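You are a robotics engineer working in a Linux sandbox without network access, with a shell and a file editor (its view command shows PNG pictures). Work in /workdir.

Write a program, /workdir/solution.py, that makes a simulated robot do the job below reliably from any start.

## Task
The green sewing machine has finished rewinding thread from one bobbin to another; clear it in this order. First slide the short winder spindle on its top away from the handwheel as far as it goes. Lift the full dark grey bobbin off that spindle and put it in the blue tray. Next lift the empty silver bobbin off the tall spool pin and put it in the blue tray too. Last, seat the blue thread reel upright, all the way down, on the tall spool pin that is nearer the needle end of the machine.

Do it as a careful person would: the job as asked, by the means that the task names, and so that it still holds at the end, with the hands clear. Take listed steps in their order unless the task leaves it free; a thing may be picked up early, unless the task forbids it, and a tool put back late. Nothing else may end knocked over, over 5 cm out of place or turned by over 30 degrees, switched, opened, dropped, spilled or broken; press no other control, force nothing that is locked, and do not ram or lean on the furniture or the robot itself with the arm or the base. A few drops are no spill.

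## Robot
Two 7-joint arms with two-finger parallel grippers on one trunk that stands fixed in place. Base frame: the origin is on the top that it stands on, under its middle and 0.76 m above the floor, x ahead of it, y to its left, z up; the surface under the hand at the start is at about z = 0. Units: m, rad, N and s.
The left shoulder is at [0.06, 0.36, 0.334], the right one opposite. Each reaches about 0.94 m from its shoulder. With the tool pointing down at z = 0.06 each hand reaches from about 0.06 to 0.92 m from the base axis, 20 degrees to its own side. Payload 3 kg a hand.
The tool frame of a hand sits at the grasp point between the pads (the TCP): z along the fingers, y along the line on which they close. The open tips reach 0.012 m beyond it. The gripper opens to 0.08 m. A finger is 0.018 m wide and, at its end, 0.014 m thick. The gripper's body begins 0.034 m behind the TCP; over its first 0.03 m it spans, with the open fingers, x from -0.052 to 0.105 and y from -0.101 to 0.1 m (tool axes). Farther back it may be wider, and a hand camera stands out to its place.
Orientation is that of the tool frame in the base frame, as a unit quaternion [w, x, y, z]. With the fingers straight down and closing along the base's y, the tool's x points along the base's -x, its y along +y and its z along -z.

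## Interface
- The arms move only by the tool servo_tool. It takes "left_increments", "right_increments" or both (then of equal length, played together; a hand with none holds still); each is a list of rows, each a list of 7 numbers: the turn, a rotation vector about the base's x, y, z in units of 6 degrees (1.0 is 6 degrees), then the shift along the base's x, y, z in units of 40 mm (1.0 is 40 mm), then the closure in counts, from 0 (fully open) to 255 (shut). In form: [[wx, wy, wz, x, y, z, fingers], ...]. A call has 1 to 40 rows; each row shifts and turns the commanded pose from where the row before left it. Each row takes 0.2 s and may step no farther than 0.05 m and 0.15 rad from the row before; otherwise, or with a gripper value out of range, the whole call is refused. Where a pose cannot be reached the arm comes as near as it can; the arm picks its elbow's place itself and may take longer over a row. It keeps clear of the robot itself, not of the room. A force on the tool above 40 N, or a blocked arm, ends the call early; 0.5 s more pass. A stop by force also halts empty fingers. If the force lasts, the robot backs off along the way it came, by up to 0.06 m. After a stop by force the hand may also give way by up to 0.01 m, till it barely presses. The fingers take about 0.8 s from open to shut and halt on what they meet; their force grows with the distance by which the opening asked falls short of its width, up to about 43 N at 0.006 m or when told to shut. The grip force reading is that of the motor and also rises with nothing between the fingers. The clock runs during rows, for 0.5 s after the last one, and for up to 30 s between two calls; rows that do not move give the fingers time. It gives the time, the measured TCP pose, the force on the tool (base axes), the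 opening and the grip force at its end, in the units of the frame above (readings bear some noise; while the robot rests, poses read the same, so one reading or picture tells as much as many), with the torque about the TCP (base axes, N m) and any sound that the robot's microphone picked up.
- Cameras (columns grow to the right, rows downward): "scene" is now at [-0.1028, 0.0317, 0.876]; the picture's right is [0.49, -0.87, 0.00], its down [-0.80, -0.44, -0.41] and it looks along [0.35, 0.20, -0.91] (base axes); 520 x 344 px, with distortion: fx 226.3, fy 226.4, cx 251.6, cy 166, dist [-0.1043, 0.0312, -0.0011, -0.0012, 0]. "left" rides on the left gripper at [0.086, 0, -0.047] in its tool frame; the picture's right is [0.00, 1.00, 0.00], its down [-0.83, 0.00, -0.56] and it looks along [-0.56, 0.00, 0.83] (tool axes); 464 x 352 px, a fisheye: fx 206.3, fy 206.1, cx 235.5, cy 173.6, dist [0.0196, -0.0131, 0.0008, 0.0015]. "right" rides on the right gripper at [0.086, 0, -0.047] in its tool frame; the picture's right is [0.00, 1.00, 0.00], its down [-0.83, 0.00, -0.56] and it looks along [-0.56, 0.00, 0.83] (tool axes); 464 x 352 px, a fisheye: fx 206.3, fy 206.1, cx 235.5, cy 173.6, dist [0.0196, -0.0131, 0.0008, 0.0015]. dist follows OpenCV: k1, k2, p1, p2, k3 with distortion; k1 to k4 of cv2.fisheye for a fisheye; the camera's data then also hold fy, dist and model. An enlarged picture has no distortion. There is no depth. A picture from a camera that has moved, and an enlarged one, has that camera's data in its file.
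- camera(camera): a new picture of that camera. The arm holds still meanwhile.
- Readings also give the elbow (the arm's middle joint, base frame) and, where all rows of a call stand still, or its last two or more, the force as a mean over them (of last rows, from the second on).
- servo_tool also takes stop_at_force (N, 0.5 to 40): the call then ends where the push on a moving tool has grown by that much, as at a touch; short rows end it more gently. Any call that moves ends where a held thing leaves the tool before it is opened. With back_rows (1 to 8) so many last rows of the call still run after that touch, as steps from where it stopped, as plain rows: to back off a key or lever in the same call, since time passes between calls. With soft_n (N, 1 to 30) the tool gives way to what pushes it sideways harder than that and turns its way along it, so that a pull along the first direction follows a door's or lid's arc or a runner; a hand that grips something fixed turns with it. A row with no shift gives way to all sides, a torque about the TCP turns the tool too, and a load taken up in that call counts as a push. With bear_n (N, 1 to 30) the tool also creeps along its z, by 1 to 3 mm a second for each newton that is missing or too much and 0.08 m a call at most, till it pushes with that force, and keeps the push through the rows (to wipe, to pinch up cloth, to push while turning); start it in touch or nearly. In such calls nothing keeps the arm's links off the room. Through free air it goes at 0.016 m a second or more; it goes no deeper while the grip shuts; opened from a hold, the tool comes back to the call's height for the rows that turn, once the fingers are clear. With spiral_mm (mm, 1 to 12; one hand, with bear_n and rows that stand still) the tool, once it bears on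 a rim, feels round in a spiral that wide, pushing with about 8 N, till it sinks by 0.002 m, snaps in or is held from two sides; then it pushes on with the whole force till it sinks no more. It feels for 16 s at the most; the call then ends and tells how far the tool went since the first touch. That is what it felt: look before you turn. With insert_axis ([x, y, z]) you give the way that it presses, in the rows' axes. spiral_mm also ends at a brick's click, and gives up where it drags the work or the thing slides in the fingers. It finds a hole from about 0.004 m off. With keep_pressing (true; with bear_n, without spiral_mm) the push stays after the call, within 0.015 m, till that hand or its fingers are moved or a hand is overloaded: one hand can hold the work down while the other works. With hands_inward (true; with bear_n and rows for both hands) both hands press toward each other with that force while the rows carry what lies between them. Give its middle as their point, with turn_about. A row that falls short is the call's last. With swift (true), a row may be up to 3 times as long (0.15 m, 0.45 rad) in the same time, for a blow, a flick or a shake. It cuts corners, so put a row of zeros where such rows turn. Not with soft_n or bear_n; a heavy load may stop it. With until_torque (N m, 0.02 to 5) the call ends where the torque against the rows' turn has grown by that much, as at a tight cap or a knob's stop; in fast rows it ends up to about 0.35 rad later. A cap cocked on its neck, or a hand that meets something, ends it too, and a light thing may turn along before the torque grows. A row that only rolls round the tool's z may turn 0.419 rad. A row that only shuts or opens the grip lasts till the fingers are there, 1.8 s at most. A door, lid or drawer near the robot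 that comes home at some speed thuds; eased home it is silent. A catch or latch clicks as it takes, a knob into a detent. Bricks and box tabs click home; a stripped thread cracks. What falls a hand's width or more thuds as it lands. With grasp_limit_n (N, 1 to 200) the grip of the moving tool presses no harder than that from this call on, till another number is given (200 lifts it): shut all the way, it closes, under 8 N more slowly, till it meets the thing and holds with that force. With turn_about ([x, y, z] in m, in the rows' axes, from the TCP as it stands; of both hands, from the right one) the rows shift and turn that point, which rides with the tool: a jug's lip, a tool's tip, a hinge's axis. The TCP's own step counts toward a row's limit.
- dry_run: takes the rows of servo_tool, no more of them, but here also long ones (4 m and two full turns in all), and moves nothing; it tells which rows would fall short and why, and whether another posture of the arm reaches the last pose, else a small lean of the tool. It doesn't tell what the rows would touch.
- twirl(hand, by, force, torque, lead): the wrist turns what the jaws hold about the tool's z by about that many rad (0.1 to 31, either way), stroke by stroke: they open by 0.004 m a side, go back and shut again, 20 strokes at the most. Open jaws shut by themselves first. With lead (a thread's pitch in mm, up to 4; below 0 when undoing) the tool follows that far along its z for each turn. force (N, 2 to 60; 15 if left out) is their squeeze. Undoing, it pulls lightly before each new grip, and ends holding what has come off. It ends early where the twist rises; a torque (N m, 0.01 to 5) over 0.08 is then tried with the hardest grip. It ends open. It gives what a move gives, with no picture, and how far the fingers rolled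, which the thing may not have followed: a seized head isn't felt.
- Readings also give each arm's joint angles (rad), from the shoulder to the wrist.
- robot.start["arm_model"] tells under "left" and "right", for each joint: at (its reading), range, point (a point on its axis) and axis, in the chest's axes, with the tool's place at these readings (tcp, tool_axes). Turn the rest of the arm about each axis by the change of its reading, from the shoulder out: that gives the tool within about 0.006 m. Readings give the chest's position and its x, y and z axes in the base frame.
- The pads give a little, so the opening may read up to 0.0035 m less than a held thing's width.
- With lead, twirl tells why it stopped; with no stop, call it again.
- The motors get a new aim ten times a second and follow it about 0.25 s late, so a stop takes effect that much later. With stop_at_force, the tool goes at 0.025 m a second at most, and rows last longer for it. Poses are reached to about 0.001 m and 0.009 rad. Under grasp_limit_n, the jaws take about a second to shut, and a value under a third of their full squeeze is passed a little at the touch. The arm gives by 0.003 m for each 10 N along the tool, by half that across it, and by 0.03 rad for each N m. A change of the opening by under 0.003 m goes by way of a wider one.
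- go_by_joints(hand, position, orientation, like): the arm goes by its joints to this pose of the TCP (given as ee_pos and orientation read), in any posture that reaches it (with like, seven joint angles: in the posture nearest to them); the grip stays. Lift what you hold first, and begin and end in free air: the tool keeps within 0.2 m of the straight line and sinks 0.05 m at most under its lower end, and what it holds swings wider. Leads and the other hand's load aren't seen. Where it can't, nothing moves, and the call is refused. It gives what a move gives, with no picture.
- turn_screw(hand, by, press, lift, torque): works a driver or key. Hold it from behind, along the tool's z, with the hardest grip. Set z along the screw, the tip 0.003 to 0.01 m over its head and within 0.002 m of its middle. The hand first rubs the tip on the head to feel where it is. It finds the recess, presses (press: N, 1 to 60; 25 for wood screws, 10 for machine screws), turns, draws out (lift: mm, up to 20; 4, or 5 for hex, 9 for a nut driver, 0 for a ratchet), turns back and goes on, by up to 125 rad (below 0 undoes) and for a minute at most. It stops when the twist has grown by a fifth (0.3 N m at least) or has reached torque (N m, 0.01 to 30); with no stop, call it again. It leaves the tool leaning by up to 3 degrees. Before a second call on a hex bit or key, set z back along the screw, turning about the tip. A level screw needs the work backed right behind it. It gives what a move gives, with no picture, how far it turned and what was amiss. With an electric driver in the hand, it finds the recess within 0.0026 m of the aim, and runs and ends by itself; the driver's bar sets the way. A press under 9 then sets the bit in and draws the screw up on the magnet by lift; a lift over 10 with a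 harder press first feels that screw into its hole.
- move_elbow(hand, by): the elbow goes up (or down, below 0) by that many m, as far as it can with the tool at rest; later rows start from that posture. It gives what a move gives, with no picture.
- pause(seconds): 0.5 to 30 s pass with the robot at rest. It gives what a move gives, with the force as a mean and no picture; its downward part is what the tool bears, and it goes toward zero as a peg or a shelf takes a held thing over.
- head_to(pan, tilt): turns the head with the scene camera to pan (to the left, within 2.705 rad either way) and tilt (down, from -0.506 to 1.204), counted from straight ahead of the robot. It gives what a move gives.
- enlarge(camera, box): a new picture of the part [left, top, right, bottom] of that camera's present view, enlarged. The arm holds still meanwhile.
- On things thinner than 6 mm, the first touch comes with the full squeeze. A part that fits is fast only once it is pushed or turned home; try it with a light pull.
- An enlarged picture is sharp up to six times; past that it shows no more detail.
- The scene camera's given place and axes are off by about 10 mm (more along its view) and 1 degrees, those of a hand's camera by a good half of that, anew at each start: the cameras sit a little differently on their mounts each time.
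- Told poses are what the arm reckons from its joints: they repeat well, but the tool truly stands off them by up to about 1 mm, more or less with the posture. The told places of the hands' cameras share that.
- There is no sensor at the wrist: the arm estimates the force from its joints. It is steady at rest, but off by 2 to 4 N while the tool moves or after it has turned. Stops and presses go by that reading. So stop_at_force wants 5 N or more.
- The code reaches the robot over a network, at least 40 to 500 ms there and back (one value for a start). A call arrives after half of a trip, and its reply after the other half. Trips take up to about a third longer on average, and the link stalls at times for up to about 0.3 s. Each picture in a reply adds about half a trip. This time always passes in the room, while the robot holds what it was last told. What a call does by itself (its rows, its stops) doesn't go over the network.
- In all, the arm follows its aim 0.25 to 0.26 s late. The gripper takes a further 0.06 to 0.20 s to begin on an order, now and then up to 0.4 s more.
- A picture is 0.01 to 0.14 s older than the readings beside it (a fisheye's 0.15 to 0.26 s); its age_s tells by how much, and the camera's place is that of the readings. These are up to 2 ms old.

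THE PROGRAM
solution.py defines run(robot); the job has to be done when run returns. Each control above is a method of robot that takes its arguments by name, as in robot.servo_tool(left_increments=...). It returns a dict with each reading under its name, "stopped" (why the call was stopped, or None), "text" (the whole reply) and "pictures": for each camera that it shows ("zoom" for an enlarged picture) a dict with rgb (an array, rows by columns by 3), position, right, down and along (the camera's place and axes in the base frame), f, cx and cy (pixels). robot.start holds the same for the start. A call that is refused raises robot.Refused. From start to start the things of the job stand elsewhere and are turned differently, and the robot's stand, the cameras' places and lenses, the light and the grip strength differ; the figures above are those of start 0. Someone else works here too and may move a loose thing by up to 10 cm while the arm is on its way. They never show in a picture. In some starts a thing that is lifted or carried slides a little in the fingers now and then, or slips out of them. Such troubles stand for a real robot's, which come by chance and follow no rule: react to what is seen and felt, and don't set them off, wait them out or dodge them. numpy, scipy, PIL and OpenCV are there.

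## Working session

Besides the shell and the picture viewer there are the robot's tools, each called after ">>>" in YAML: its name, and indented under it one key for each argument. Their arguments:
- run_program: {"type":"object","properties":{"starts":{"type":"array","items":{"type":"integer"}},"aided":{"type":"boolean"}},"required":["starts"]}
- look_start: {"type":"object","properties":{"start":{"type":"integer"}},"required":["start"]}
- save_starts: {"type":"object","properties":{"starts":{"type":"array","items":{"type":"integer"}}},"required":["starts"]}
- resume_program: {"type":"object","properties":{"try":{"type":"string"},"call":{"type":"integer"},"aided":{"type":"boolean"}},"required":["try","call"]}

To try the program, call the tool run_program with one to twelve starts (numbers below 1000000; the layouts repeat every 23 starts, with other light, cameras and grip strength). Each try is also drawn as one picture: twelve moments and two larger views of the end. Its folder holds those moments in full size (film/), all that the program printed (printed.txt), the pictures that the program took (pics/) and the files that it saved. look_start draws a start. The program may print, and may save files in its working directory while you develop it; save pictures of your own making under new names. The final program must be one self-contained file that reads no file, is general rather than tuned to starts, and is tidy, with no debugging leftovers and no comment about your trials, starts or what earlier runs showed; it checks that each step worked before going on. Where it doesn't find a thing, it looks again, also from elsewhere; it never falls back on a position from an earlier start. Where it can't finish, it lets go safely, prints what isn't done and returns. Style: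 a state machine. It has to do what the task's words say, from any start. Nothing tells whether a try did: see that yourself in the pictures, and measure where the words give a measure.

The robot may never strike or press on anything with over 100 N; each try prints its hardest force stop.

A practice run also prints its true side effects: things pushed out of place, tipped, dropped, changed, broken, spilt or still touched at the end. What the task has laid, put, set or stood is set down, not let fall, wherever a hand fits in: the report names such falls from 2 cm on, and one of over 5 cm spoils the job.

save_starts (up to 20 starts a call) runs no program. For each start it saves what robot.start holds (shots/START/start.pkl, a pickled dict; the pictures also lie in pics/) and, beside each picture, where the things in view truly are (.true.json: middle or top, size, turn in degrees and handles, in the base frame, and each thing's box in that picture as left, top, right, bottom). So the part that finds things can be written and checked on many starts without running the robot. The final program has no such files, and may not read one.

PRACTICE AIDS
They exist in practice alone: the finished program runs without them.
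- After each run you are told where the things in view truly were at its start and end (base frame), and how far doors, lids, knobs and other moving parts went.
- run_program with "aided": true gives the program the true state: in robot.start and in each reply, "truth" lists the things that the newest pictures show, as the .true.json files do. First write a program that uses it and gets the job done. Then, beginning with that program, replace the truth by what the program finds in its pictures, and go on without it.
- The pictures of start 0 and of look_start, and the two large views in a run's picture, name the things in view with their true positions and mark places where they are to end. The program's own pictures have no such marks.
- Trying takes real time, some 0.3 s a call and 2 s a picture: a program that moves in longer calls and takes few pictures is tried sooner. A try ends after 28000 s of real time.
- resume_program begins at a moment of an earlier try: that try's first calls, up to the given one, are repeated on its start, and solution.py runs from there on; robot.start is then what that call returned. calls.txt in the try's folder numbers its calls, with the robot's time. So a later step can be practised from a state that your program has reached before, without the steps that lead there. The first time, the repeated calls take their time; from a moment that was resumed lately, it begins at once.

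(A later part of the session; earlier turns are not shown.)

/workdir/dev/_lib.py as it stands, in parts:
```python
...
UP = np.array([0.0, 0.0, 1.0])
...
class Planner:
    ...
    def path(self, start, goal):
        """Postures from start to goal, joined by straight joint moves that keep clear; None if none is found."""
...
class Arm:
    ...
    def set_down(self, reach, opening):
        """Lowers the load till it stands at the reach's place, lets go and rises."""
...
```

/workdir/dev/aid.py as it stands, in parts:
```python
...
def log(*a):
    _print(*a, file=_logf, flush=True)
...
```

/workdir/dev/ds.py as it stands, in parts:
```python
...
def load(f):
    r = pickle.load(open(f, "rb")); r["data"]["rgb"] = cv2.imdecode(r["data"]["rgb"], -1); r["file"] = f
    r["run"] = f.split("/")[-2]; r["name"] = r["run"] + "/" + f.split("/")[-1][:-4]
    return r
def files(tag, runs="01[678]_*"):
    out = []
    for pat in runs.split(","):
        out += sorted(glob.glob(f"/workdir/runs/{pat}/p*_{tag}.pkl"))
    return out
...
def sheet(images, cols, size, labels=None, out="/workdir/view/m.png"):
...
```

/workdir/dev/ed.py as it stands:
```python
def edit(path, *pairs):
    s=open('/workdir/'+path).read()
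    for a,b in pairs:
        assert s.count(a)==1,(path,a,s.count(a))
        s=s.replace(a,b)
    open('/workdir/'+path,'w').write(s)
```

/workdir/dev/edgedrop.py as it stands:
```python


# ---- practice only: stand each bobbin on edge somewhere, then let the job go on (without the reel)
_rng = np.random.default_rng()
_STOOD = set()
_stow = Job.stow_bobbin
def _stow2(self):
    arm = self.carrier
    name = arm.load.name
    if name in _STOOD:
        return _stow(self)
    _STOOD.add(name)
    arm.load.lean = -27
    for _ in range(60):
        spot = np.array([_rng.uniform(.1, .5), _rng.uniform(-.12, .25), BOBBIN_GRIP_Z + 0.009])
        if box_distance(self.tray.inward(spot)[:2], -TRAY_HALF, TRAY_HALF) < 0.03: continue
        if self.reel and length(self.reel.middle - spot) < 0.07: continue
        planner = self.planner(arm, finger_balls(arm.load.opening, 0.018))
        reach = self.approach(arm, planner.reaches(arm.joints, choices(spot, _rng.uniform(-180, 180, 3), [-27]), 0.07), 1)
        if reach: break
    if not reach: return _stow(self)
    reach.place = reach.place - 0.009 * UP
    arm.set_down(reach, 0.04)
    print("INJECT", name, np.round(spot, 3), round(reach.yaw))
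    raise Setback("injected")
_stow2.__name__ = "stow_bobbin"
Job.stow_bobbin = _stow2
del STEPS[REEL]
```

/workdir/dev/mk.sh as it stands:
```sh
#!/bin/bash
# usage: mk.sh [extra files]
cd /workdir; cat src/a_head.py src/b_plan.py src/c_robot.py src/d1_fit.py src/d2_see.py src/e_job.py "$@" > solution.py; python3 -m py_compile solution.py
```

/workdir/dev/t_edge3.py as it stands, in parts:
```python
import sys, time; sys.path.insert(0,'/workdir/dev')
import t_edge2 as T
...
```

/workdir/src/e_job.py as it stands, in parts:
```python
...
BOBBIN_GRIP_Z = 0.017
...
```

>>> run_program:
  starts: [1,2,4,5,6,7]

```text
start 1: the program crashed; ended at 75 s after 42 calls; force stops 0; side effects: bobbin grey is still touched; picture: runs/062_start1/film.png
truly, at the start (base frame, m): bobbin middle [0.362, 0.179, 0.287], turned 0.0 degrees; blue bobbin tray top [0.23, 0.02, 0.003], turned 85.0 degrees; empty bobbin middle [0.39, 0.352, 0.285], turned 0.0 degrees; thread reel middle [0.312, 0.087, 0.028], turned 102.0 degrees; green sewing machine left spool pin top [0.39, 0.352, 0.279], turned -90.0 degrees; green sewing machine carry grip middle [0.368, 0.288, 0.28], turned to -0.0 degrees (shut 0.0, open 90.0); green sewing machine tension dial middle [0.315, 0.383, 0.228], turned to 60.0 degrees (shut 0.0, open 180.0); green sewing machine stitch length slider middle [0.314, 0.229, 0.223], slid to 0.022 (shut 0.0, open 0.033); green sewing machine handwheel middle [0.37, 0.137, 0.218], turned to -0.0 degrees (shut 0.0, open 360.0); green sewing machine middle [0.367, 0.336, 0.172], turned -90.0 degrees
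truly, at the end (base frame, m): green sewing machine bobbin winder middle [0.362, 0.19, 0.278], slid to -0.0 (shut 0.0, open 0.011); bobbin middle [0.362, 0.191, 0.367], turned 0.0 degrees; blue bobbin tray top [0.23, 0.02, 0.003], turned 85.0 degrees; thread reel middle [0.312, 0.087, 0.028], turned 102.0 degrees; green sewing machine winder shaft middle [0.362, 0.19, 0.283], turned to 9.4 degrees (shut 0.0, open 360.0); green sewing machine carry grip middle [0.368, 0.288, 0.28], turned to -0.0 degrees (shut 0.0, open 90.0); green sewing machine handwheel middle [0.37, 0.137, 0.218], turned to -0.0 degrees (shut 0.0, open 360.0); green sewing machine tension dial middle [0.315, 0.383, 0.228], turned to 60.0 degrees (shut 0.0, open 180.0); green sewing machine stitch dial middle [0.31, 0.224, 0.135], turned to 0.0 degrees (shut 0.0, open 250.0); green sewing machine middle [0.367, 0.336, 0.172], turned -90.0 degrees; green sewing machine reverse lever middle [0.309, 0.168, 0.102], slid to -0.0 (shut 0.0, open 0.012); green sewing machine presser foot lever middle [0.433, 0.442, 0.151], turned to 69.9 degrees (shut 0.0, open 70.0); green sewing machine power switch middle [0.337, 0.136, 0.032], slid to -0.0 (shut 0.0, open 0.008); green sewing machine presser foot middle [0.36, 0.444, 0.111], slid to 0.007 (shut 0.0, open 0.007); green sewing machine feed dog middle [0.352, 0.442, 0.074], slid to -0.0 (shut -0.003, open 0.003); green sewing machine bobbin cover middle [0.324, 0.442, 0.074], slid to 0.0 (shut 0.0, open 0.027)
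truly, parts that move: green sewing machine carry grip turns from 0 (shut) to 90 (open) degrees: -0 at the start, -0 to -0 on the way, -0 at the end; green sewing machine tension dial turns from 0 (shut) to 180 (open) degrees: 60 at the start, 60 to 60 on the way, 60 at the end; green sewing machine stitch length slider slides from 0 (shut) to 33 (open) mm: 22 at the start, 22 to 22 on the way, 22 at the end; green sewing machine handwheel turns from 0 (shut) to 360 (open) degrees: -0 at the start, -0 to -0 on the way, -0 at the end; green sewing machine stitch dial turns from 0 (shut) to 250 (open) degrees: 0 at the start, 0 to 0 on the way, 0 at the end; green sewing machine reverse lever slides from 0 (shut) to 12 (open) mm: -0 at the start, -0 to -0 on the way, -0 at the end; green sewing machine bobbin cover slides from 0 (shut) to 27 (open) mm: 0 at the start, 0 to 0 on the way, 0 at the end; green sewing machine bobbin winder slides from 0 (shut) to 11 (open) mm: 11 at the start, -0 to 11 on the way, -0 at the end
Traceback (most recent call last):
  File "solution.py", line 1837, in run
    Job(robot).run()
    ~~~~~~~~~~~~~~^^
  File "solution.py", line 1246, in run
    state = state()
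  File "solution.py", line 1968, in _stow2
    arm.set_down(reach, 0.04)
    ~~~~~~~~~~~~^^^^^^^^^^^^^
  File "solution.py", line 681, in set_down
    self.glide(reach.place + (self.load.slack + 0.013) * UP, reach.axes, 0.01)
               ^^^^^^^^^^^
AttributeError: 'NoneType' object has no attribute 'place'

start 2: the program crashed; ended at 69 s after 41 calls; force stops 0; side effects: bobbin grey is still touched; picture: runs/062_start2/film.png
truly, at the start (base frame, m): bobbin middle [0.362, 0.129, 0.287], turned 0.0 degrees; blue bobbin tray top [0.23, -0.03, 0.003], turned 85.0 degrees; empty bobbin middle [0.39, 0.302, 0.285], turned 0.0 degrees; thread reel middle [0.243, 0.238, 0.028], turned -73.0 degrees; green sewing machine left spool pin top [0.39, 0.302, 0.279], turned -90.0 degrees; green sewing machine carry grip middle [0.368, 0.238, 0.28], turned to -0.0 degrees (shut 0.0, open 90.0); green sewing machine tension dial middle [0.315, 0.333, 0.228], turned to 60.0 degrees (shut 0.0, open 180.0); green sewing machine handwheel middle [0.37, 0.087, 0.218], turned to -0.0 degrees (shut 0.0, open 360.0); green sewing machine stitch length slider middle [0.314, 0.179, 0.223], slid to 0.022 (shut 0.0, open 0.033); green sewing machine presser foot lever middle [0.433, 0.392, 0.151], turned to 70.0 degrees (shut 0.0, open 70.0); green sewing machine middle [0.367, 0.286, 0.172], turned -90.0 degrees; green sewing machine presser foot middle [0.36, 0.394, 0.111], slid to 0.007 (shut 0.0, open 0.007)
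truly, at the end (base frame, m): green sewing machine bobbin winder middle [0.362, 0.14, 0.278], slid to -0.0 (shut 0.0, open 0.011); bobbin middle [0.362, 0.141, 0.368], turned 0.0 degrees; blue bobbin tray top [0.23, -0.03, 0.003], turned 85.0 degrees; thread reel middle [0.243, 0.238, 0.028], turned -73.0 degrees; green sewing machine winder shaft middle [0.362, 0.14, 0.283], turned to -7.6 degrees (shut 0.0, open 360.0); green sewing machine carry grip middle [0.368, 0.238, 0.28], turned to -0.0 degrees (shut 0.0, open 90.0); green sewing machine stitch length slider middle [0.314, 0.179, 0.223], slid to 0.022 (shut 0.0, open 0.033); green sewing machine handwheel middle [0.37, 0.087, 0.218], turned to 0.0 degrees (shut 0.0, open 360.0); green sewing machine tension dial middle [0.316, 0.333, 0.228], turned to 60.0 degrees (shut 0.0, open 180.0); green sewing machine stitch dial middle [0.31, 0.174, 0.135], turned to 0.0 degrees (shut 0.0, open 250.0); green sewing machine middle [0.367, 0.286, 0.172], turned -90.0 degrees; green sewing machine reverse lever middle [0.309, 0.118, 0.102], slid to -0.0 (shut 0.0, open 0.012); green sewing machine presser foot lever middle [0.433, 0.392, 0.151], turned to 69.9 degrees (shut 0.0, open 70.0); green sewing machine power switch middle [0.337, 0.086, 0.032], slid to 0.0 (shut 0.0, open 0.008); green sewing machine presser foot middle [0.36, 0.394, 0.111], slid to 0.007 (shut 0.0, open 0.007); green sewing machine bobbin cover middle [0.324, 0.392, 0.074], slid to 0.0 (shut 0.0, open 0.027)
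truly, parts that move: green sewing machine carry grip turns from 0 (shut) to 90 (open) degrees: -0 at the start, -0 to -0 on the way, -0 at the end; green sewing machine tension dial turns from 0 (shut) to 180 (open) degrees: 60 at the start, 60 to 60 on the way, 60 at the end; green sewing machine handwheel turns from 0 (shut) to 360 (open) degrees: -0 at the start, -0 to -0 on the way, 0 at the end; green sewing machine stitch length slider slides from 0 (shut) to 33 (open) mm: 22 at the start, 22 to 22 on the way, 22 at the end; green sewing machine presser foot lever turns from 0 (shut) to 70 (open) degrees: 70 at the start, 69.9 to 70 on the way, 69.9 at the end; green sewing machine presser foot slides from 0 (shut) to 7 (open) mm: 7 at the start, 7 to 7 on the way, 7 at the end; green sewing machine stitch dial turns from 0 (shut) to 250 (open) degrees: 0 at the start, 0 to 0 on the way, 0 at the end; green sewing machine reverse lever slides from 0 (shut) to 12 (open) mm: -0 at the start, -0 to -0 on the way, -0 at the end
Traceback (most recent call last):
  File "solution.py", line 1837, in run
    Job(robot).run()
    ~~~~~~~~~~~~~~^^
  File "solution.py", line 1246, in run
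    state = state()
  File "solution.py", line 1968, in _stow2
    arm.set_down(reach, 0.04)
    ~~~~~~~~~~~~^^^^^^^^^^^^^
  File "solution.py", line 681, in set_down
    self.glide(reach.place + (self.load.slack + 0.013) * UP, reach.axes, 0.01)
               ^^^^^^^^^^^
AttributeError: 'NoneType' object has no attribute 'place'

start 4: the program crashed; ended at 79 s after 38 calls; force stops 0; side effects: bobbin grey is still touched; picture: runs/062_start4/film.png
truly, at the start (base frame, m): bobbin middle [0.362, 0.179, 0.287], turned 0.0 degrees; blue bobbin tray top [0.23, 0.02, 0.003], turned 85.0 degrees; empty bobbin middle [0.39, 0.352, 0.285], turned 0.0 degrees; thread reel middle [0.356, 0.073, 0.028], turned -147.0 degrees; green sewing machine left spool pin top [0.39, 0.352, 0.279], turned -90.0 degrees; green sewing machine handwheel middle [0.37, 0.137, 0.218], turned to -0.0 degrees (shut 0.0, open 360.0); green sewing machine carry grip middle [0.368, 0.288, 0.28], turned to -0.0 degrees (shut 0.0, open 90.0); green sewing machine stitch length slider middle [0.314, 0.229, 0.223], slid to 0.022 (shut 0.0, open 0.033); green sewing machine tension dial middle [0.315, 0.383, 0.228], turned to 60.0 degrees (shut 0.0, open 180.0); green sewing machine run button middle [0.318, 0.383, 0.203], slid to -0.0 (shut 0.0, open 0.003); green sewing machine stitch dial middle [0.31, 0.224, 0.135], turned to 0.0 degrees (shut 0.0, open 250.0); green sewing machine reverse lever middle [0.309, 0.168, 0.102], slid to -0.0 (shut 0.0, open 0.012)
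truly, at the end (base frame, m): green sewing machine bobbin winder middle [0.362, 0.19, 0.278], slid to -0.0 (shut 0.0, open 0.011); bobbin middle [0.363, 0.19, 0.367], turned 0.0 degrees; blue bobbin tray top [0.23, 0.02, 0.003], turned 85.0 degrees; thread reel middle [0.356, 0.073, 0.028], turned -147.0 degrees; green sewing machine winder shaft middle [0.362, 0.19, 0.283], turned to -3.5 degrees (shut 0.0, open 360.0); green sewing machine carry grip middle [0.368, 0.288, 0.28], turned to -0.0 degrees (shut 0.0, open 90.0); green sewing machine stitch length slider middle [0.314, 0.229, 0.223], slid to 0.022 (shut 0.0, open 0.033); green sewing machine handwheel middle [0.37, 0.137, 0.218], turned to 0.0 degrees (shut 0.0, open 360.0); green sewing machine tension dial middle [0.316, 0.383, 0.228], turned to 60.0 degrees (shut 0.0, open 180.0); green sewing machine stitch dial middle [0.31, 0.224, 0.135], turned to 0.0 degrees (shut 0.0, open 250.0); green sewing machine middle [0.367, 0.336, 0.172], turned -90.0 degrees; green sewing machine reverse lever middle [0.309, 0.168, 0.102], slid to -0.0 (shut 0.0, open 0.012); green sewing machine presser foot lever middle [0.433, 0.442, 0.151], turned to 69.9 degrees (shut 0.0, open 70.0); green sewing machine power switch middle [0.337, 0.136, 0.032], slid to 0.0 (shut 0.0, open 0.008); green sewing machine needle bar middle [0.347, 0.44, 0.131], slid to 0.0003 (shut 0.0, open 0.028); green sewing machine presser foot middle [0.36, 0.444, 0.111], slid to 0.007 (shut 0.0, open 0.007)
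truly, parts that move: green sewing machine handwheel turns from 0 (shut) to 360 (open) degrees: -0 at the start, -0 to -0 on the way, 0 at the end; green sewing machine carry grip turns from 0 (shut) to 90 (open) degrees: -0 at the start, -0 to -0 on the way, -0 at the end; green sewing machine stitch length slider slides from 0 (shut) to 33 (open) mm: 22 at the start, 22 to 22 on the way, 22 at the end; green sewing machine tension dial turns from 0 (shut) to 180 (open) degrees: 60 at the start, 60 to 60 on the way, 60 at the end; green sewing machine run button slides from 0 (shut) to 3 (open) mm: -0 at the start, -0 to -0 on the way, -0 at the end; green sewing machine stitch dial turns from 0 (shut) to 250 (open) degrees: 0 at the start, 0 to 0 on the way, 0 at the end; green sewing machine reverse lever slides from 0 (shut) to 12 (open) mm: -0 at the start, -0 to -0 on the way, -0 at the end; green sewing machine presser foot slides from 0 (shut) to 7 (open) mm: 7 at the start, 7 to 7 on the way, 7 at the end
Traceback (most recent call last):
  File "solution.py", line 1837, in run
    Job(robot).run()
    ~~~~~~~~~~~~~~^^
  File "solution.py", line 1246, in run
    state = state()
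  File "solution.py", line 1968, in _stow2
    arm.set_down(reach, 0.04)
    ~~~~~~~~~~~~^^^^^^^^^^^^^
  File "solution.py", line 681, in set_down
    self.glide(reach.place + (self.load.slack + 0.013) * UP, reach.axes, 0.01)
               ^^^^^^^^^^^
AttributeError: 'NoneType' object has no attribute 'place'

start 5: the program crashed; ended at 63 s after 37 calls; force stops 0; side effects: bobbin grey is still touched; picture: runs/062_start5/film.png
truly, at the start (base frame, m): bobbin middle [0.362, 0.129, 0.287], turned 0.0 degrees; blue bobbin tray top [0.23, -0.03, 0.003], turned 85.0 degrees; empty bobbin middle [0.39, 0.302, 0.285], turned 0.0 degrees; thread reel middle [0.252, 0.097, 0.028], turned -129.0 degrees; green sewing machine left spool pin top [0.39, 0.302, 0.279], turned -90.0 degrees; green sewing machine handwheel middle [0.37, 0.087, 0.218], turned to -0.0 degrees (shut 0.0, open 360.0); green sewing machine carry grip middle [0.368, 0.238, 0.28], turned to -0.0 degrees (shut 0.0, open 90.0); green sewing machine stitch length slider middle [0.314, 0.179, 0.223], slid to 0.022 (shut 0.0, open 0.033); green sewing machine tension dial middle [0.315, 0.333, 0.228], turned to 60.0 degrees (shut 0.0, open 180.0); green sewing machine stitch dial middle [0.31, 0.174, 0.135], turned to 0.0 degrees (shut 0.0, open 250.0); green sewing machine reverse lever middle [0.309, 0.118, 0.102], slid to -0.0 (shut 0.0, open 0.012); green sewing machine middle [0.367, 0.286, 0.172], turned -90.0 degrees
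truly, at the end (base frame, m): green sewing machine bobbin winder middle [0.362, 0.14, 0.278], slid to -0.0 (shut 0.0, open 0.011); bobbin middle [0.361, 0.14, 0.367], turned 0.0 degrees; blue bobbin tray top [0.23, -0.03, 0.003], turned 85.0 degrees; thread reel middle [0.252, 0.097, 0.028], turned -129.0 degrees; green sewing machine winder shaft middle [0.362, 0.14, 0.283], turned to 8.7 degrees (shut 0.0, open 360.0); green sewing machine carry grip middle [0.368, 0.238, 0.28], turned to -0.0 degrees (shut 0.0, open 90.0); green sewing machine stitch length slider middle [0.314, 0.179, 0.223], slid to 0.022 (shut 0.0, open 0.033); green sewing machine handwheel middle [0.37, 0.087, 0.218], turned to -0.0 degrees (shut 0.0, open 360.0); green sewing machine tension dial middle [0.315, 0.333, 0.228], turned to 60.0 degrees (shut 0.0, open 180.0); green sewing machine stitch dial middle [0.31, 0.174, 0.135], turned to 0.0 degrees (shut 0.0, open 250.0); green sewing machine middle [0.367, 0.286, 0.172], turned -90.0 degrees; green sewing machine reverse lever middle [0.309, 0.118, 0.102], slid to -0.0 (shut 0.0, open 0.012); green sewing machine presser foot lever middle [0.433, 0.392, 0.151], turned to 69.9 degrees (shut 0.0, open 70.0); green sewing machine power switch middle [0.337, 0.086, 0.032], slid to 0.0 (shut 0.0, open 0.008); green sewing machine presser foot middle [0.36, 0.394, 0.111], slid to 0.007 (shut 0.0, open 0.007); green sewing machine bobbin cover middle [0.324, 0.392, 0.074], slid to 0.0 (shut 0.0, open 0.027)
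truly, parts that move: green sewing machine handwheel turns from 0 (shut) to 360 (open) degrees: -0 at the start, -0 to -0 on the way, -0 at the end; green sewing machine carry grip turns from 0 (shut) to 90 (open) degrees: -0 at the start, -0 to -0 on the way, -0 at the end; green sewing machine stitch length slider slides from 0 (shut) to 33 (open) mm: 22 at the start, 22 to 22 on the way, 22 at the end; green sewing machine tension dial turns from 0 (shut) to 180 (open) degrees: 60 at the start, 60 to 60 on the way, 60 at the end; green sewing machine stitch dial turns from 0 (shut) to 250 (open) degrees: 0 at the start, 0 to 0 on the way, 0 at the end; green sewing machine reverse lever slides from 0 (shut) to 12 (open) mm: -0 at the start, -0 to -0 on the way, -0 at the end; green sewing machine presser foot slides from 0 (shut) to 7 (open) mm: 7 at the start, 7 to 7 on the way, 7 at the end; green sewing machine bobbin cover slides from 0 (shut) to 27 (open) mm: 0 at the start, 0 to 0 on the way, 0 at the end
Traceback (most recent call last):
  File "solution.py", line 1837, in run
    Job(robot).run()
    ~~~~~~~~~~~~~~^^
  File "solution.py", line 1246, in run
    state = state()
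  File "solution.py", line 1968, in _stow2
    arm.set_down(reach, 0.04)
    ~~~~~~~~~~~~^^^^^^^^^^^^^
  File "solution.py", line 681, in set_down
    self.glide(reach.place + (self.load.slack + 0.013) * UP, reach.axes, 0.01)
               ^^^^^^^^^^^
AttributeError: 'NoneType' object has no attribute 'place'

start 6: the program crashed; ended at 66 s after 38 calls; force stops 0; side effects: bobbin grey is still touched; picture: runs/062_start6/film.png
truly, at the start (base frame, m): bobbin middle [0.362, 0.129, 0.287], turned 0.0 degrees; blue bobbin tray top [0.23, -0.03, 0.003], turned 85.0 degrees; empty bobbin middle [0.39, 0.302, 0.285], turned 0.0 degrees; thread reel middle [0.191, 0.078, 0.028], turned 143.0 degrees; green sewing machine left spool pin top [0.39, 0.302, 0.279], turned -90.0 degrees; green sewing machine carry grip middle [0.368, 0.238, 0.28], turned to -0.0 degrees (shut 0.0, open 90.0); green sewing machine tension dial middle [0.315, 0.333, 0.228], turned to 60.0 degrees (shut 0.0, open 180.0); green sewing machine handwheel middle [0.37, 0.087, 0.218], turned to -0.0 degrees (shut 0.0, open 360.0); green sewing machine stitch length slider middle [0.314, 0.179, 0.223], slid to 0.022 (shut 0.0, open 0.033)
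truly, at the end (base frame, m): green sewing machine bobbin winder middle [0.362, 0.14, 0.278], slid to -0.0 (shut 0.0, open 0.011); bobbin middle [0.362, 0.141, 0.367], turned 0.0 degrees; blue bobbin tray top [0.23, -0.03, 0.003], turned 85.0 degrees; thread reel middle [0.191, 0.078, 0.028], turned 143.0 degrees; green sewing machine winder shaft middle [0.362, 0.14, 0.283], turned to 9.6 degrees (shut 0.0, open 360.0); green sewing machine carry grip middle [0.368, 0.238, 0.28], turned to -0.0 degrees (shut 0.0, open 90.0); green sewing machine stitch length slider middle [0.314, 0.179, 0.223], slid to 0.022 (shut 0.0, open 0.033); green sewing machine handwheel middle [0.37, 0.087, 0.218], turned to 0.0 degrees (shut 0.0, open 360.0); green sewing machine tension dial middle [0.315, 0.333, 0.228], turned to 60.0 degrees (shut 0.0, open 180.0); green sewing machine stitch dial middle [0.31, 0.174, 0.135], turned to 0.0 degrees (shut 0.0, open 250.0); green sewing machine middle [0.367, 0.286, 0.172], turned -90.0 degrees; green sewing machine reverse lever middle [0.309, 0.118, 0.102], slid to -0.0 (shut 0.0, open 0.012); green sewing machine presser foot lever middle [0.433, 0.392, 0.151], turned to 69.9 degrees (shut 0.0, open 70.0); green sewing machine power switch middle [0.337, 0.086, 0.032], slid to 0.0 (shut 0.0, open 0.008); green sewing machine needle bar middle [0.347, 0.39, 0.131], slid to 0.0002 (shut 0.0, open 0.028); green sewing machine presser foot middle [0.36, 0.394, 0.111], slid to 0.007 (shut 0.0, open 0.007)
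truly, parts that move: green sewing machine carry grip turns from 0 (shut) to 90 (open) degrees: -0 at the start, -0 to -0 on the way, -0 at the end; green sewing machine tension dial turns from 0 (shut) to 180 (open) degrees: 60 at the start, 60 to 60 on the way, 60 at the end; green sewing machine handwheel turns from 0 (shut) to 360 (open) degrees: -0 at the start, -0 to -0 on the way, 0 at the end; green sewing machine stitch length slider slides from 0 (shut) to 33 (open) mm: 22 at the start, 22 to 22 on the way, 22 at the end; green sewing machine presser foot slides from 0 (shut) to 7 (open) mm: 7 at the start, 7 to 7 on the way, 7 at the end; green sewing machine stitch dial turns from 0 (shut) to 250 (open) degrees: 0 at the start, 0 to 0 on the way, 0 at the end; green sewing machine bobbin cover slides from 0 (shut) to 27 (open) mm: 0 at the start, 0 to 0 on the way, 0 at the end; green sewing machine reverse lever slides from 0 (shut) to 12 (open) mm: -0 at the start, -0 to -0 on the way, -0 at the end
Traceback (most recent call last):
  File "solution.py", line 1837, in run
    Job(robot).run()
    ~~~~~~~~~~~~~~^^
  File "solution.py", line 1246, in run
    state = state()
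  File "solution.py", line 1968, in _stow2
    arm.set_down(reach, 0.04)
    ~~~~~~~~~~~~^^^^^^^^^^^^^
  File "solution.py", line 681, in set_down
    self.glide(reach.place + (self.load.slack + 0.013) * UP, reach.axes, 0.01)
               ^^^^^^^^^^^
AttributeError: 'NoneType' object has no attribute 'place'

start 7: the program crashed; ended at 72 s after 37 calls; force stops 0; side effects: bobbin grey is still touched; picture: runs/062_start7/film.png
truly, at the start (base frame, m): bobbin middle [0.362, 0.229, 0.287], turned 0.0 degrees; blue bobbin tray top [0.23, 0.07, 0.003], turned 85.0 degrees; empty bobbin middle [0.39, 0.402, 0.285], turned 0.0 degrees; thread reel middle [0.203, 0.194, 0.028], turned -51.0 degrees; green sewing machine left spool pin top [0.39, 0.402, 0.279], turned -90.0 degrees; green sewing machine handwheel middle [0.37, 0.187, 0.218], turned to -0.0 degrees (shut 0.0, open 360.0); green sewing machine carry grip middle [0.368, 0.338, 0.28], turned to -0.0 degrees (shut 0.0, open 90.0); green sewing machine tension dial middle [0.315, 0.433, 0.228], turned to 60.0 degrees (shut 0.0, open 180.0); green sewing machine stitch length slider middle [0.314, 0.279, 0.223], slid to 0.022 (shut 0.0, open 0.033)
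truly, at the end (base frame, m): green sewing machine bobbin winder middle [0.362, 0.24, 0.278], slid to 0.0 (shut 0.0, open 0.011); bobbin middle [0.361, 0.241, 0.367], turned -1.0 degrees; blue bobbin tray top [0.23, 0.07, 0.003], turned 85.0 degrees; thread reel middle [0.203, 0.194, 0.028], turned -51.0 degrees; green sewing machine winder shaft middle [0.362, 0.24, 0.283], turned to 4.3 degrees (shut 0.0, open 360.0); green sewing machine carry grip middle [0.368, 0.338, 0.28], turned to -0.0 degrees (shut 0.0, open 90.0); green sewing machine handwheel middle [0.37, 0.187, 0.218], turned to -0.0 degrees (shut 0.0, open 360.0); green sewing machine tension dial middle [0.315, 0.433, 0.228], turned to 60.0 degrees (shut 0.0, open 180.0); green sewing machine stitch dial middle [0.31, 0.274, 0.135], turned to 0.0 degrees (shut 0.0, open 250.0); green sewing machine middle [0.367, 0.386, 0.172], turned -90.0 degrees; green sewing machine reverse lever middle [0.309, 0.218, 0.102], slid to -0.0 (shut 0.0, open 0.012); green sewing machine power switch middle [0.337, 0.186, 0.032], slid to 0.0 (shut 0.0, open 0.008); green sewing machine presser foot middle [0.36, 0.494, 0.111], slid to 0.007 (shut 0.0, open 0.007); green sewing machine feed dog middle [0.352, 0.492, 0.074], slid to -0.0 (shut -0.003, open 0.003); green sewing machine bobbin cover middle [0.324, 0.492, 0.074], slid to 0.0 (shut 0.0, open 0.027); green sewing machine plug middle [0.578, 0.02, 0.1], turned -90.0 degrees
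truly, parts that move: green sewing machine handwheel turns from 0 (shut) to 360 (open) degrees: -0 at the start, -0 to -0 on the way, -0 at the end; green sewing machine carry grip turns from 0 (shut) to 90 (open) degrees: -0 at the start, -0 to -0 on the way, -0 at the end; green sewing machine tension dial turns from 0 (shut) to 180 (open) degrees: 60 at the start, 60 to 60 on the way, 60 at the end; green sewing machine stitch length slider slides from 0 (shut) to 33 (open) mm: 22 at the start, 22 to 22 on the way, 22 at the end; green sewing machine stitch dial turns from 0 (shut) to 250 (open) degrees: 0 at the start, 0 to 0 on the way, 0 at the end; green sewing machine reverse lever slides from 0 (shut) to 12 (open) mm: -0 at the start, -0 to -0 on the way, -0 at the end; green sewing machine bobbin cover slides from 0 (shut) to 27 (open) mm: 0 at the start, 0 to 0 on the way, 0 at the end; green sewing machine bobbin winder slides from 0 (shut) to 11 (open) mm: 11 at the start, -0 to 11 on the way, 0 at the end
Traceback (most recent call last):
  File "solution.py", line 1837, in run
    Job(robot).run()
    ~~~~~~~~~~~~~~^^
  File "solution.py", line 1246, in run
    state = state()
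  File "solution.py", line 1968, in _stow2
    arm.set_down(reach, 0.04)
    ~~~~~~~~~~~~^^^^^^^^^^^^^
  File "solution.py", line 681, in set_down
    self.glide(reach.place + (self.load.slack + 0.013) * UP, reach.axes, 0.01)
               ^^^^^^^^^^^
AttributeError: 'NoneType' object has no attribute 'place'
```

```bash
cd /workdir; for r in runs/062_*; do echo "== $r"; cut -c1-170 $r/log.txt | grep  "INJECT\|##\|match 0.[5-9]\|True\|0.017 *\] yaw\|lean -\|stow_bobbin\|stopped" | cut -c1-150; done
```

```text
== runs/062_start1
    servo_tool t 69.0 at [0.3617, 0.1897, 0.2982] F [-1.0, 2.9, 0.6] w 0.0194 stopped touch {'heard': 'click'}
## done: slide the winder spindle to its stop
== runs/062_start2
    servo_tool t 63.6 at [0.3614, 0.1407, 0.2982] F [0.8, -0.3, -0.6] w 0.0196 stopped touch {'heard': 'click'}
## done: slide the winder spindle to its stop
== runs/062_start4
    servo_tool t 72.3 at [0.3623, 0.1897, 0.2978] F [0.2, 0.1, -1.1] w 0.0195 stopped touch {'heard': 'click'}
## done: slide the winder spindle to its stop
== runs/062_start5
    servo_tool t 57.8 at [0.3621, 0.1414, 0.2972] F [2.0, -1.7, -3.3] w 0.0195 stopped touch {'heard': 'click'}
## done: slide the winder spindle to its stop
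== runs/062_start6
    servo_tool t 59.6 at [0.3618, 0.1391, 0.298] F [1.0, -1.9, -0.4] w 0.0195 stopped touch {'heard': 'click'}
## done: slide the winder spindle to its stop
== runs/062_start7
    servo_tool t 66.0 at [0.3619, 0.2415, 0.2979] F [-0.1, -1.0, 1.0] w 0.0195 stopped touch {'heard': 'click'}
## done: slide the winder spindle to its stop
```

```bash
cd /workdir; python3 - <<'EOF'
import sys; sys.path.insert(0,'/workdir/dev')
from ed import edit
edit('dev/edgedrop.py',
("_rng.uniform(-.12, .25), BOBBIN_GRIP_Z])","_rng.uniform(-.12, .25), BOBBIN_GRIP_Z + 0.009])"),
("    arm.set_down(reach, 0.04)\n","    if not reach: return _stow(self)\n    reach.place = reach.place - 0.009 * UP\n    arm.set_down(reach, 0.04)\n"))
EOF
dev/mk.sh dev/aid.py dev/edgedrop.py; cat > dev/sl.sh <<'EOF'
#!/bin/bash
# stray log
cd /workdir; for r in runs/$1; do echo "== $r"; grep  "INJECT\|##\|match 0.[5-9]\|True\|0.017 *\] yaw\|lean -\|stopped\|NO PATH\|None$" $r/log.txt | grep -v "click\|slide the" | cut -c1-140; done; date
EOF
chmod +x dev/sl.sh
```

```text
(no output)
```

>>> run_program:
  starts: [1,2]

```text
start 1: the program ran to its end; ended at 530 s after 283 calls; force stops 0; side effects: bobbin grey is still touched; picture: runs/063_start1/film.png
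truly, at the start (base frame, m): bobbin middle [0.362, 0.179, 0.287], turned 0.0 degrees; blue bobbin tray top [0.23, 0.02, 0.003], turned 85.0 degrees; empty bobbin middle [0.39, 0.352, 0.285], turned 0.0 degrees; thread reel middle [0.312, 0.087, 0.028], turned 102.0 degrees; green sewing machine left spool pin top [0.39, 0.352, 0.279], turned -90.0 degrees; green sewing machine carry grip middle [0.368, 0.288, 0.28], turned to -0.0 degrees (shut 0.0, open 90.0); green sewing machine tension dial middle [0.315, 0.383, 0.228], turned to 60.0 degrees (shut 0.0, open 180.0); green sewing machine stitch length slider middle [0.314, 0.229, 0.223], slid to 0.022 (shut 0.0, open 0.033); green sewing machine handwheel middle [0.37, 0.137, 0.218], turned to -0.0 degrees (shut 0.0, open 360.0); green sewing machine middle [0.367, 0.336, 0.172], turned -90.0 degrees
truly, at the end (base frame, m): green sewing machine bobbin winder middle [0.362, 0.19, 0.278], slid to -0.0 (shut 0.0, open 0.011); bobbin middle [0.576, 0.593, 0.449], turned 106.0 degrees; blue bobbin tray top [0.23, 0.02, 0.003], turned 85.0 degrees; empty bobbin middle [0.39, 0.352, 0.285], turned 0.0 degrees; thread reel middle [0.312, 0.087, 0.028], turned 102.0 degrees; green sewing machine left spool pin top [0.39, 0.352, 0.279], turned -90.0 degrees; green sewing machine presser foot lever middle [0.433, 0.442, 0.151], turned to 69.9 degrees (shut 0.0, open 70.0); lid middle [0.565, 0.64, 0.069], turned -90.0 degrees; green sewing machine tension dial middle [0.315, 0.383, 0.228], turned to 60.0 degrees (shut 0.0, open 180.0); green sewing machine carry grip middle [0.368, 0.288, 0.28], turned to -0.0 degrees (shut 0.0, open 90.0); thread cone middle [0.485, 0.67, 0.048], turned 0.0 degrees; button jar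 middle [0.565, 0.64, 0.037], turned -90.0 degrees
truly, parts that move: green sewing machine carry grip turns from 0 (shut) to 90 (open) degrees: -0 at the start, -0 to -0 on the way, -0 at the end; green sewing machine tension dial turns from 0 (shut) to 180 (open) degrees: 60 at the start, 60 to 60 on the way, 60 at the end; green sewing machine stitch length slider slides from 0 (shut) to 33 (open) mm: 22 at the start, 22 to 22 on the way, 22 at the end; green sewing machine handwheel turns from 0 (shut) to 360 (open) degrees: -0 at the start, -0 to -0 on the way, -0 at the end; green sewing machine stitch dial turns from 0 (shut) to 250 (open) degrees: 0 at the start, 0 to 0 on the way, 0 at the end; green sewing machine reverse lever slides from 0 (shut) to 12 (open) mm: -0 at the start, -0 to -0 on the way, -0 at the end; green sewing machine bobbin cover slides from 0 (shut) to 27 (open) mm: 0 at the start, 0 to 0 on the way, 0 at the end; green sewing machine bobbin winder slides from 0 (shut) to 11 (open) mm: 11 at the start, -0 to 11 on the way, -0 at the end
stow_bobbin: the full bobbin met something above its place
stow_bobbin: no clear way to the place for the left arm
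stow_bobbin: no clear way to the place for the left arm
stow_bobbin: no clear way to the place for the left arm
stow_bobbin: no clear way to the place for the left arm
stow_bobbin: no clear way to the place for the left arm
stow_bobbin: no clear way to the place for the left arm
stow_bobbin: no clear way to the place for the left arm
stow_bobbin: no clear way to the place for the left arm
stow_bobbin: no clear way to the place for the left arm
stow_bobbin: no clear way to the place for the left arm
stow_bobbin: no clear way to the place for the left arm
give_up: no clear way to the place for the left arm
give_up: no clear way to the place for the left arm
give_up: no clear way to the place for the left arm
not done: put the full bobbin in the tray
not done: put the empty bobbin in the tray

start 2: the program ran to its end; ended at 855 s after 552 calls; force stops 0; side effects: bobbin bare tipped; picture: runs/063_start2/film.png
truly, at the start (base frame, m): bobbin middle [0.362, 0.129, 0.287], turned 0.0 degrees; blue bobbin tray top [0.23, -0.03, 0.003], turned 85.0 degrees; empty bobbin middle [0.39, 0.302, 0.285], turned 0.0 degrees; thread reel middle [0.243, 0.238, 0.028], turned -73.0 degrees; green sewing machine left spool pin top [0.39, 0.302, 0.279], turned -90.0 degrees; green sewing machine carry grip middle [0.368, 0.238, 0.28], turned to -0.0 degrees (shut 0.0, open 90.0); green sewing machine tension dial middle [0.315, 0.333, 0.228], turned to 60.0 degrees (shut 0.0, open 180.0); green sewing machine handwheel middle [0.37, 0.087, 0.218], turned to -0.0 degrees (shut 0.0, open 360.0); green sewing machine stitch length slider middle [0.314, 0.179, 0.223], slid to 0.022 (shut 0.0, open 0.033); green sewing machine presser foot lever middle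 [0.433, 0.392, 0.151], turned to 70.0 degrees (shut 0.0, open 70.0); green sewing machine middle [0.367, 0.286, 0.172], turned -90.0 degrees; green sewing machine presser foot middle [0.36, 0.394, 0.111], slid to 0.007 (shut 0.0, open 0.007)
truly, at the end (base frame, m): green sewing machine bobbin winder middle [0.362, 0.14, 0.278], slid to 0.0 (shut 0.0, open 0.011); bobbin middle [0.244, -0.051, 0.01], turned 93.0 degrees; blue bobbin tray top [0.235, -0.03, 0.003], turned 83.0 degrees; empty bobbin middle [0.24, 0.002, 0.013], turned -96.0 degrees; thread reel middle [0.243, 0.238, 0.028], turned -73.0 degrees; green sewing machine left spool pin top [0.39, 0.302, 0.279], turned -90.0 degrees; lid middle [0.565, 0.59, 0.069], turned -90.0 degrees; green sewing machine presser foot lever middle [0.433, 0.392, 0.151], turned to 69.8 degrees (shut 0.0, open 70.0); thread cone middle [0.485, 0.62, 0.048], turned 0.0 degrees; button jar middle [0.565, 0.59, 0.037], turned -90.0 degrees; green sewing machine tension dial middle [0.316, 0.333, 0.228], turned to 60.0 degrees (shut 0.0, open 180.0); green sewing machine carry grip middle [0.368, 0.237, 0.28], turned to -0.0 degrees (shut 0.0, open 90.0); thread reel middle [0.545, 0.71, 0.028], turned 0.0 degrees
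truly, parts that move: green sewing machine carry grip turns from 0 (shut) to 90 (open) degrees: -0 at the start, -0 to -0 on the way, -0 at the end; green sewing machine tension dial turns from 0 (shut) to 180 (open) degrees: 60 at the start, 60 to 60 on the way, 60 at the end; green sewing machine handwheel turns from 0 (shut) to 360 (open) degrees: -0 at the start, -0 to -0 on the way, -0 at the end; green sewing machine stitch length slider slides from 0 (shut) to 33 (open) mm: 22 at the start, 22 to 22 on the way, 22 at the end; green sewing machine presser foot lever turns from 0 (shut) to 70 (open) degrees: 70 at the start, 69.8 to 70 on the way, 69.8 at the end; green sewing machine presser foot slides from 0 (shut) to 7 (open) mm: 7 at the start, 7 to 7 on the way, 7 at the end; green sewing machine stitch dial turns from 0 (shut) to 250 (open) degrees: 0 at the start, 0 to 0 on the way, 0 at the end; green sewing machine reverse lever slides from 0 (shut) to 12 (open) mm: -0 at the start, -0 to -0 on the way, -0 at the end
INJECT full bobbin [ 0.492 -0.051  0.026] 6
stow_bobbin: injected
INJECT empty bobbin [0.157 0.035 0.026] -111
stow_bobbin: injected
stow_bobbin: the empty bobbin is not seen in the tray
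the empty bobbin is not to be seen
not done: put the empty bobbin in the tray
```

```bash
cd /workdir; dev/sl.sh '063_*'
```

```text
== runs/063_start1
  [71.9] approach left None
  [71.9] approach left None
  [80.4] approach left [ 0.221  -0.0876  0.026 ] yaw -137 lean -27.0 room 0.011 [-0.1   0.64  1.07  2.55 -0.34  0.24 -1.19]
    servo_tool t 84.9 at [0.2212, -0.0876, 0.0301] F [-1.3, -0.1, 1.3] w 0.0194 stopped touch {}
    servo_tool t 86.2 at [0.2213, -0.0876, 0.03] F [0.0, 1.1, 0.6] w 0.0194 stopped touch {}
    servo_tool t 87.5 at [0.2214, -0.0875, 0.03] F [0.1, 1.2, -0.1] w 0.0194 stopped touch {}
## stow_bobbin: the full bobbin met something above its place
  [119.9] approach left None
## stow_bobbin: no clear way to the place for the left arm
  [161.8] approach left None
## stow_bobbin: no clear way to the place for the left arm
  [201.5] approach left None
## stow_bobbin: no clear way to the place for the left arm
  [241.8] approach left None
## stow_bobbin: no clear way to the place for the left arm
  [279.8] approach left None
## stow_bobbin: no clear way to the place for the left arm
  [318.4] approach left None
## stow_bobbin: no clear way to the place for the left arm
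  [354.0] approach left None
## stow_bobbin: no clear way to the place for the left arm
  [390.8] approach left None
## stow_bobbin: no clear way to the place for the left arm
  [427.3] approach left None
## stow_bobbin: no clear way to the place for the left arm
  [463.0] approach left None
## stow_bobbin: no clear way to the place for the left arm
  [501.5] approach left None
## stow_bobbin: no clear way to the place for the left arm
  [525.7] approach left None
## give_up: no clear way to the place for the left arm
  [525.7] approach left None
## give_up: no clear way to the place for the left arm
  [525.7] approach left None
## give_up: no clear way to the place for the left arm
## not done: put the full bobbin in the tray
## not done: put the empty bobbin in the tray
== runs/063_start2
  [66.3] approach left None
  [75.5] approach left [ 0.4918 -0.0514  0.026 ] yaw 6 lean -27.0 room 0.011 [ 1.72  0.73 -0.84  2.21  0.43  0.21  0.77]
    servo_tool t 81.4 at [0.4918, -0.0506, 0.0159] F [1.2, -0.5, 0.4] w 0.0196 stopped touch {}
## INJECT full bobbin [ 0.492 -0.051  0.026] 6
## stow_bobbin: injected
    p45 match_bobbin_on_edge -> [ 0.4917 -0.0433  0.    ] yaw 10 match 0.92 [] 0.4s
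    p56 match_bobbin_on_edge -> [0.0862 0.0168 0.    ] yaw 85 match 0.53 [] 0.1s
    p61 match_bobbin_on_edge -> [-0.0039  0.4436  0.    ] yaw 105 match 0.52 [] 0.1s
  [219.4] approach right [ 0.4917 -0.0433  0.017 ] yaw 200 lean 40.0 room 0.008 [-0.11  0.46  0.68  2.33 -2.27  0.42 -0.89]
    p64 match_bobbin_on_edge -> [ 0.4985 -0.0471  0.    ] yaw 0 match 0.94 [] 0.3s
    p67 match_bobbin_on_edge -> [ 0.4661 -0.0118  0.    ] yaw 115 match 0.57 [] 0.2s
    p68 match_bobbin_on_edge -> [ 0.4991 -0.0544  0.    ] yaw 5 match 0.53 [] 0.3s
    p69 match_bobbin_on_edge -> [ 0.4662 -0.0118  0.    ] yaw 115 match 0.57 [] 0.2s
    p70 match_bobbin_on_edge -> [ 0.4989 -0.0529  0.    ] yaw 5 match 0.59 [] 0.2s
    p80 match_bobbin_on_edge -> [ 0.4972 -0.0458  0.    ] yaw 10 match 0.80 [] 0.3s
  [268.7] approach left None
  [268.7] approach right None
  [268.7] approach left None
  [268.7] approach right None
  [278.8] approach right [ 0.4985 -0.0471  0.017 ] yaw 170 lean 40.0 room -0.001 [ 0.36  0.37  0.31  2.32 -1.7   0.59 -0.79]
    p85 match_bobbin_on_edge -> [ 0.4984 -0.0472  0.    ] yaw 0 match 0.92 [] 0.3s
    p86 match_bobbin_on_edge -> [ 0.478  -0.0885  0.    ] yaw 75 match 0.57 [] 0.2s
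    p94 match_bobbin_on_edge -> [ 0.4923 -0.0072  0.    ] yaw 85 match 0.57 [] 0.3s
    p101 match_bobbin_on_edge -> [ 0.4945 -0.0072  0.    ] yaw 95 match 0.51 [] 0.3s
    p102 match_bobbin_on_edge -> [ 0.5021 -0.0481  0.    ] yaw 165 match 0.55 [] 0.2s
    servo_tool t 348.0 at [0.2441, -0.0521, 0.018] F [0.2, 1.6, 1.4] w 0.0184 stopped touch {}
## done: put the full bobbin in the tray
  [389.4] approach left None
  [389.4] approach left None
  [389.4] approach left None
  [389.4] approach left None
  [389.4] approach left None
  [389.4] approach left None
  [389.4] approach left None
  [400.1] approach left [0.157  0.0349 0.026 ] yaw -111 lean -27.0 room 0.008 [ 0.12 -0.01  1.25  2.83  1.91  0.27 -2.43]
    servo_tool t 405.8 at [0.1578, 0.0341, 0.0156] F [-0.1, -0.1, 0.7] w 0.0194 stopped touch {}
## INJECT empty bobbin [0.157 0.035 0.026] -111
## stow_bobbin: injected
    p149 match_bobbin_on_edge -> [0.1601 0.0232 0.    ] yaw 70 match 0.85 [] 0.1s
  [507.8] approach left None
  [507.8] approach right None
  [533.5] approach left [0.1601 0.0232 0.017 ] yaw 330 lean 20.0 room 0.013 [-0.33  0.57  1.36  2.67 -0.57  0.76  1.06]
    p162 match_bobbin_on_edge -> [0.1579 0.0266 0.    ] yaw 70 match 0.78 [] 0.2s
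    p163 match_bobbin_on_edge -> [0.1578 0.0264 0.    ] yaw 70 match 0.78 [] 0.2s
    p164 match_bobbin_on_edge -> [0.1578 0.0262 0.    ] yaw 70 match 0.77 [] 0.2s
    p166 match_bobbin_on_edge -> [0.1584 0.0257 0.    ] yaw 70 match 0.77 [] 0.3s
    servo_tool t 589.0 at [0.2387, 0.0045, 0.0216] F [2.0, 0.8, -0.8] w 0.0116 stopped touch {}
## stow_bobbin: the empty bobbin is not seen in the tray
## the empty bobbin is not to be seen
## not done: put the empty bobbin in the tray
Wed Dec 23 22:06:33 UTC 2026
```

```bash
cd /workdir; export OPENBLAS_NUM_THREADS=1; grep -n "tray_contents\|find_tray\|^\[" runs/063_start2/log.txt | cut -c1-110 | head -70; uptime; cat > /tmp/v.py <<'EOF'
import sys; sys.path.insert(0,'/workdir/dev')
from ds import *
ims=[];labs=[]
for f in files("look_into_tray","063_start2"):
    r=load(f)
    if r['data'].get('model')!='fisheye': ims.append(r['data']['rgb']); labs.append(r['name'][-20:])
sheet(ims,4,300,labs)
EOF
python3 /tmp/v.py
```

```text
1:[0.0] call 0 survey w0.08/0.08
8:    p5 find_tray -> (0.2247 -0.0273 -4.2) [1.0] 0.8s
11:    p7 find_tray -> (0.2298 -0.0293 -4.7) [1.0] 1.0s
12:    p8 tray_contents -> 370 points [] 0.0s
13:[36.1] call 25 slide_winder w0.03/0.08
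21:[61.1] call 40 lift_bobbin w0.0196/0.08
27:[84.9] call 50 regroup w0.0395/0.08
28:[89.0] call 52 survey w0.0395/0.08
31:    p13 find_tray -> (0.2298 -0.0291 -4.3) [1.0] 0.7s
33:[107.7] call 63 take_bobbin w0.0395/0.08
38:[143.6] call 81 search_bobbin w0.015/0.08
40:    p18 find_tray -> (0.2295 -0.0298 -5.1) [0.94] 1.0s
41:    p19 tray_contents -> 367 points [] 0.0s
102:[188.8] call 135 retrieve_bobbin w0.015/0.08
190:[324.3] call 199 stow_bobbin w0.015/0.0184
192:    p105 find_tray -> (0.2317 -0.0324 -4.4) [1.0] 0.8s
193:    p106 tray_contents -> 444 points [] 0.0s
195:    p107 find_tray -> (0.2318 -0.0304 -4.1) [1.0] 0.4s
198:    p108 find_tray -> (0.2317 -0.0261 -4.7) [0.99] 0.7s
199:    p109 tray_contents -> 755 points [] 0.0s
201:[368.6] call 223 take_bobbin w0.015/0.0264
205:[385.3] call 235 lift_bobbin w0.0194/0.0264
217:[409.3] call 246 regroup w0.0403/0.0264
218:[413.4] call 248 survey w0.0403/0.0264
221:    p113 find_tray -> (0.2344 -0.0301 -6.3) [1.0] 0.6s
223:[429.6] call 259 take_bobbin w0.0403/0.0264
227:[455.8] call 274 search_bobbin w0.0156/0.0264
229:    p117 find_tray -> (0.2351 -0.0300 -6.5) [1.0] 1.2s
230:    p118 tray_contents -> 745 points [] 0.0s
288:[507.8] call 329 retrieve_bobbin w0.0156/0.0264
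326:[573.2] call 359 stow_bobbin w0.0116/0.0264
328:    p179 find_tray -> (0.2354 -0.0294 -6.3) [1.0] 0.9s
329:    p180 tray_contents -> 753 points [] 0.0s
331:    p181 find_tray -> (0.2375 -0.0284 -3.8) [0.93] 0.4s
334:    p182 find_tray -> (0.2346 -0.0299 -7.3) [0.94] 1.3s
335:    p183 tray_contents -> 834 points [] 0.0s
337:[595.8] call 375 regroup w0.0255/0.0264
338:[601.7] call 377 survey w0.0255/0.0264
341:    p185 find_tray -> (0.2353 -0.0303 -6.4) [1.0] 0.7s
343:[614.7] call 387 take_bobbin w0.0255/0.0264
347:[643.1] call 402 search_bobbin w0.0156/0.0264
349:    p189 find_tray -> (0.2354 -0.0301 -6.5) [1.0] 1.1s
350:    p190 tray_contents -> 841 points [] 0.0s
564:[808.5] call 551 withdraw w0.0156/0.0264
 22:07:49 up 17:38,  0 users,  load average: 0.40, 0.48, 0.46
```

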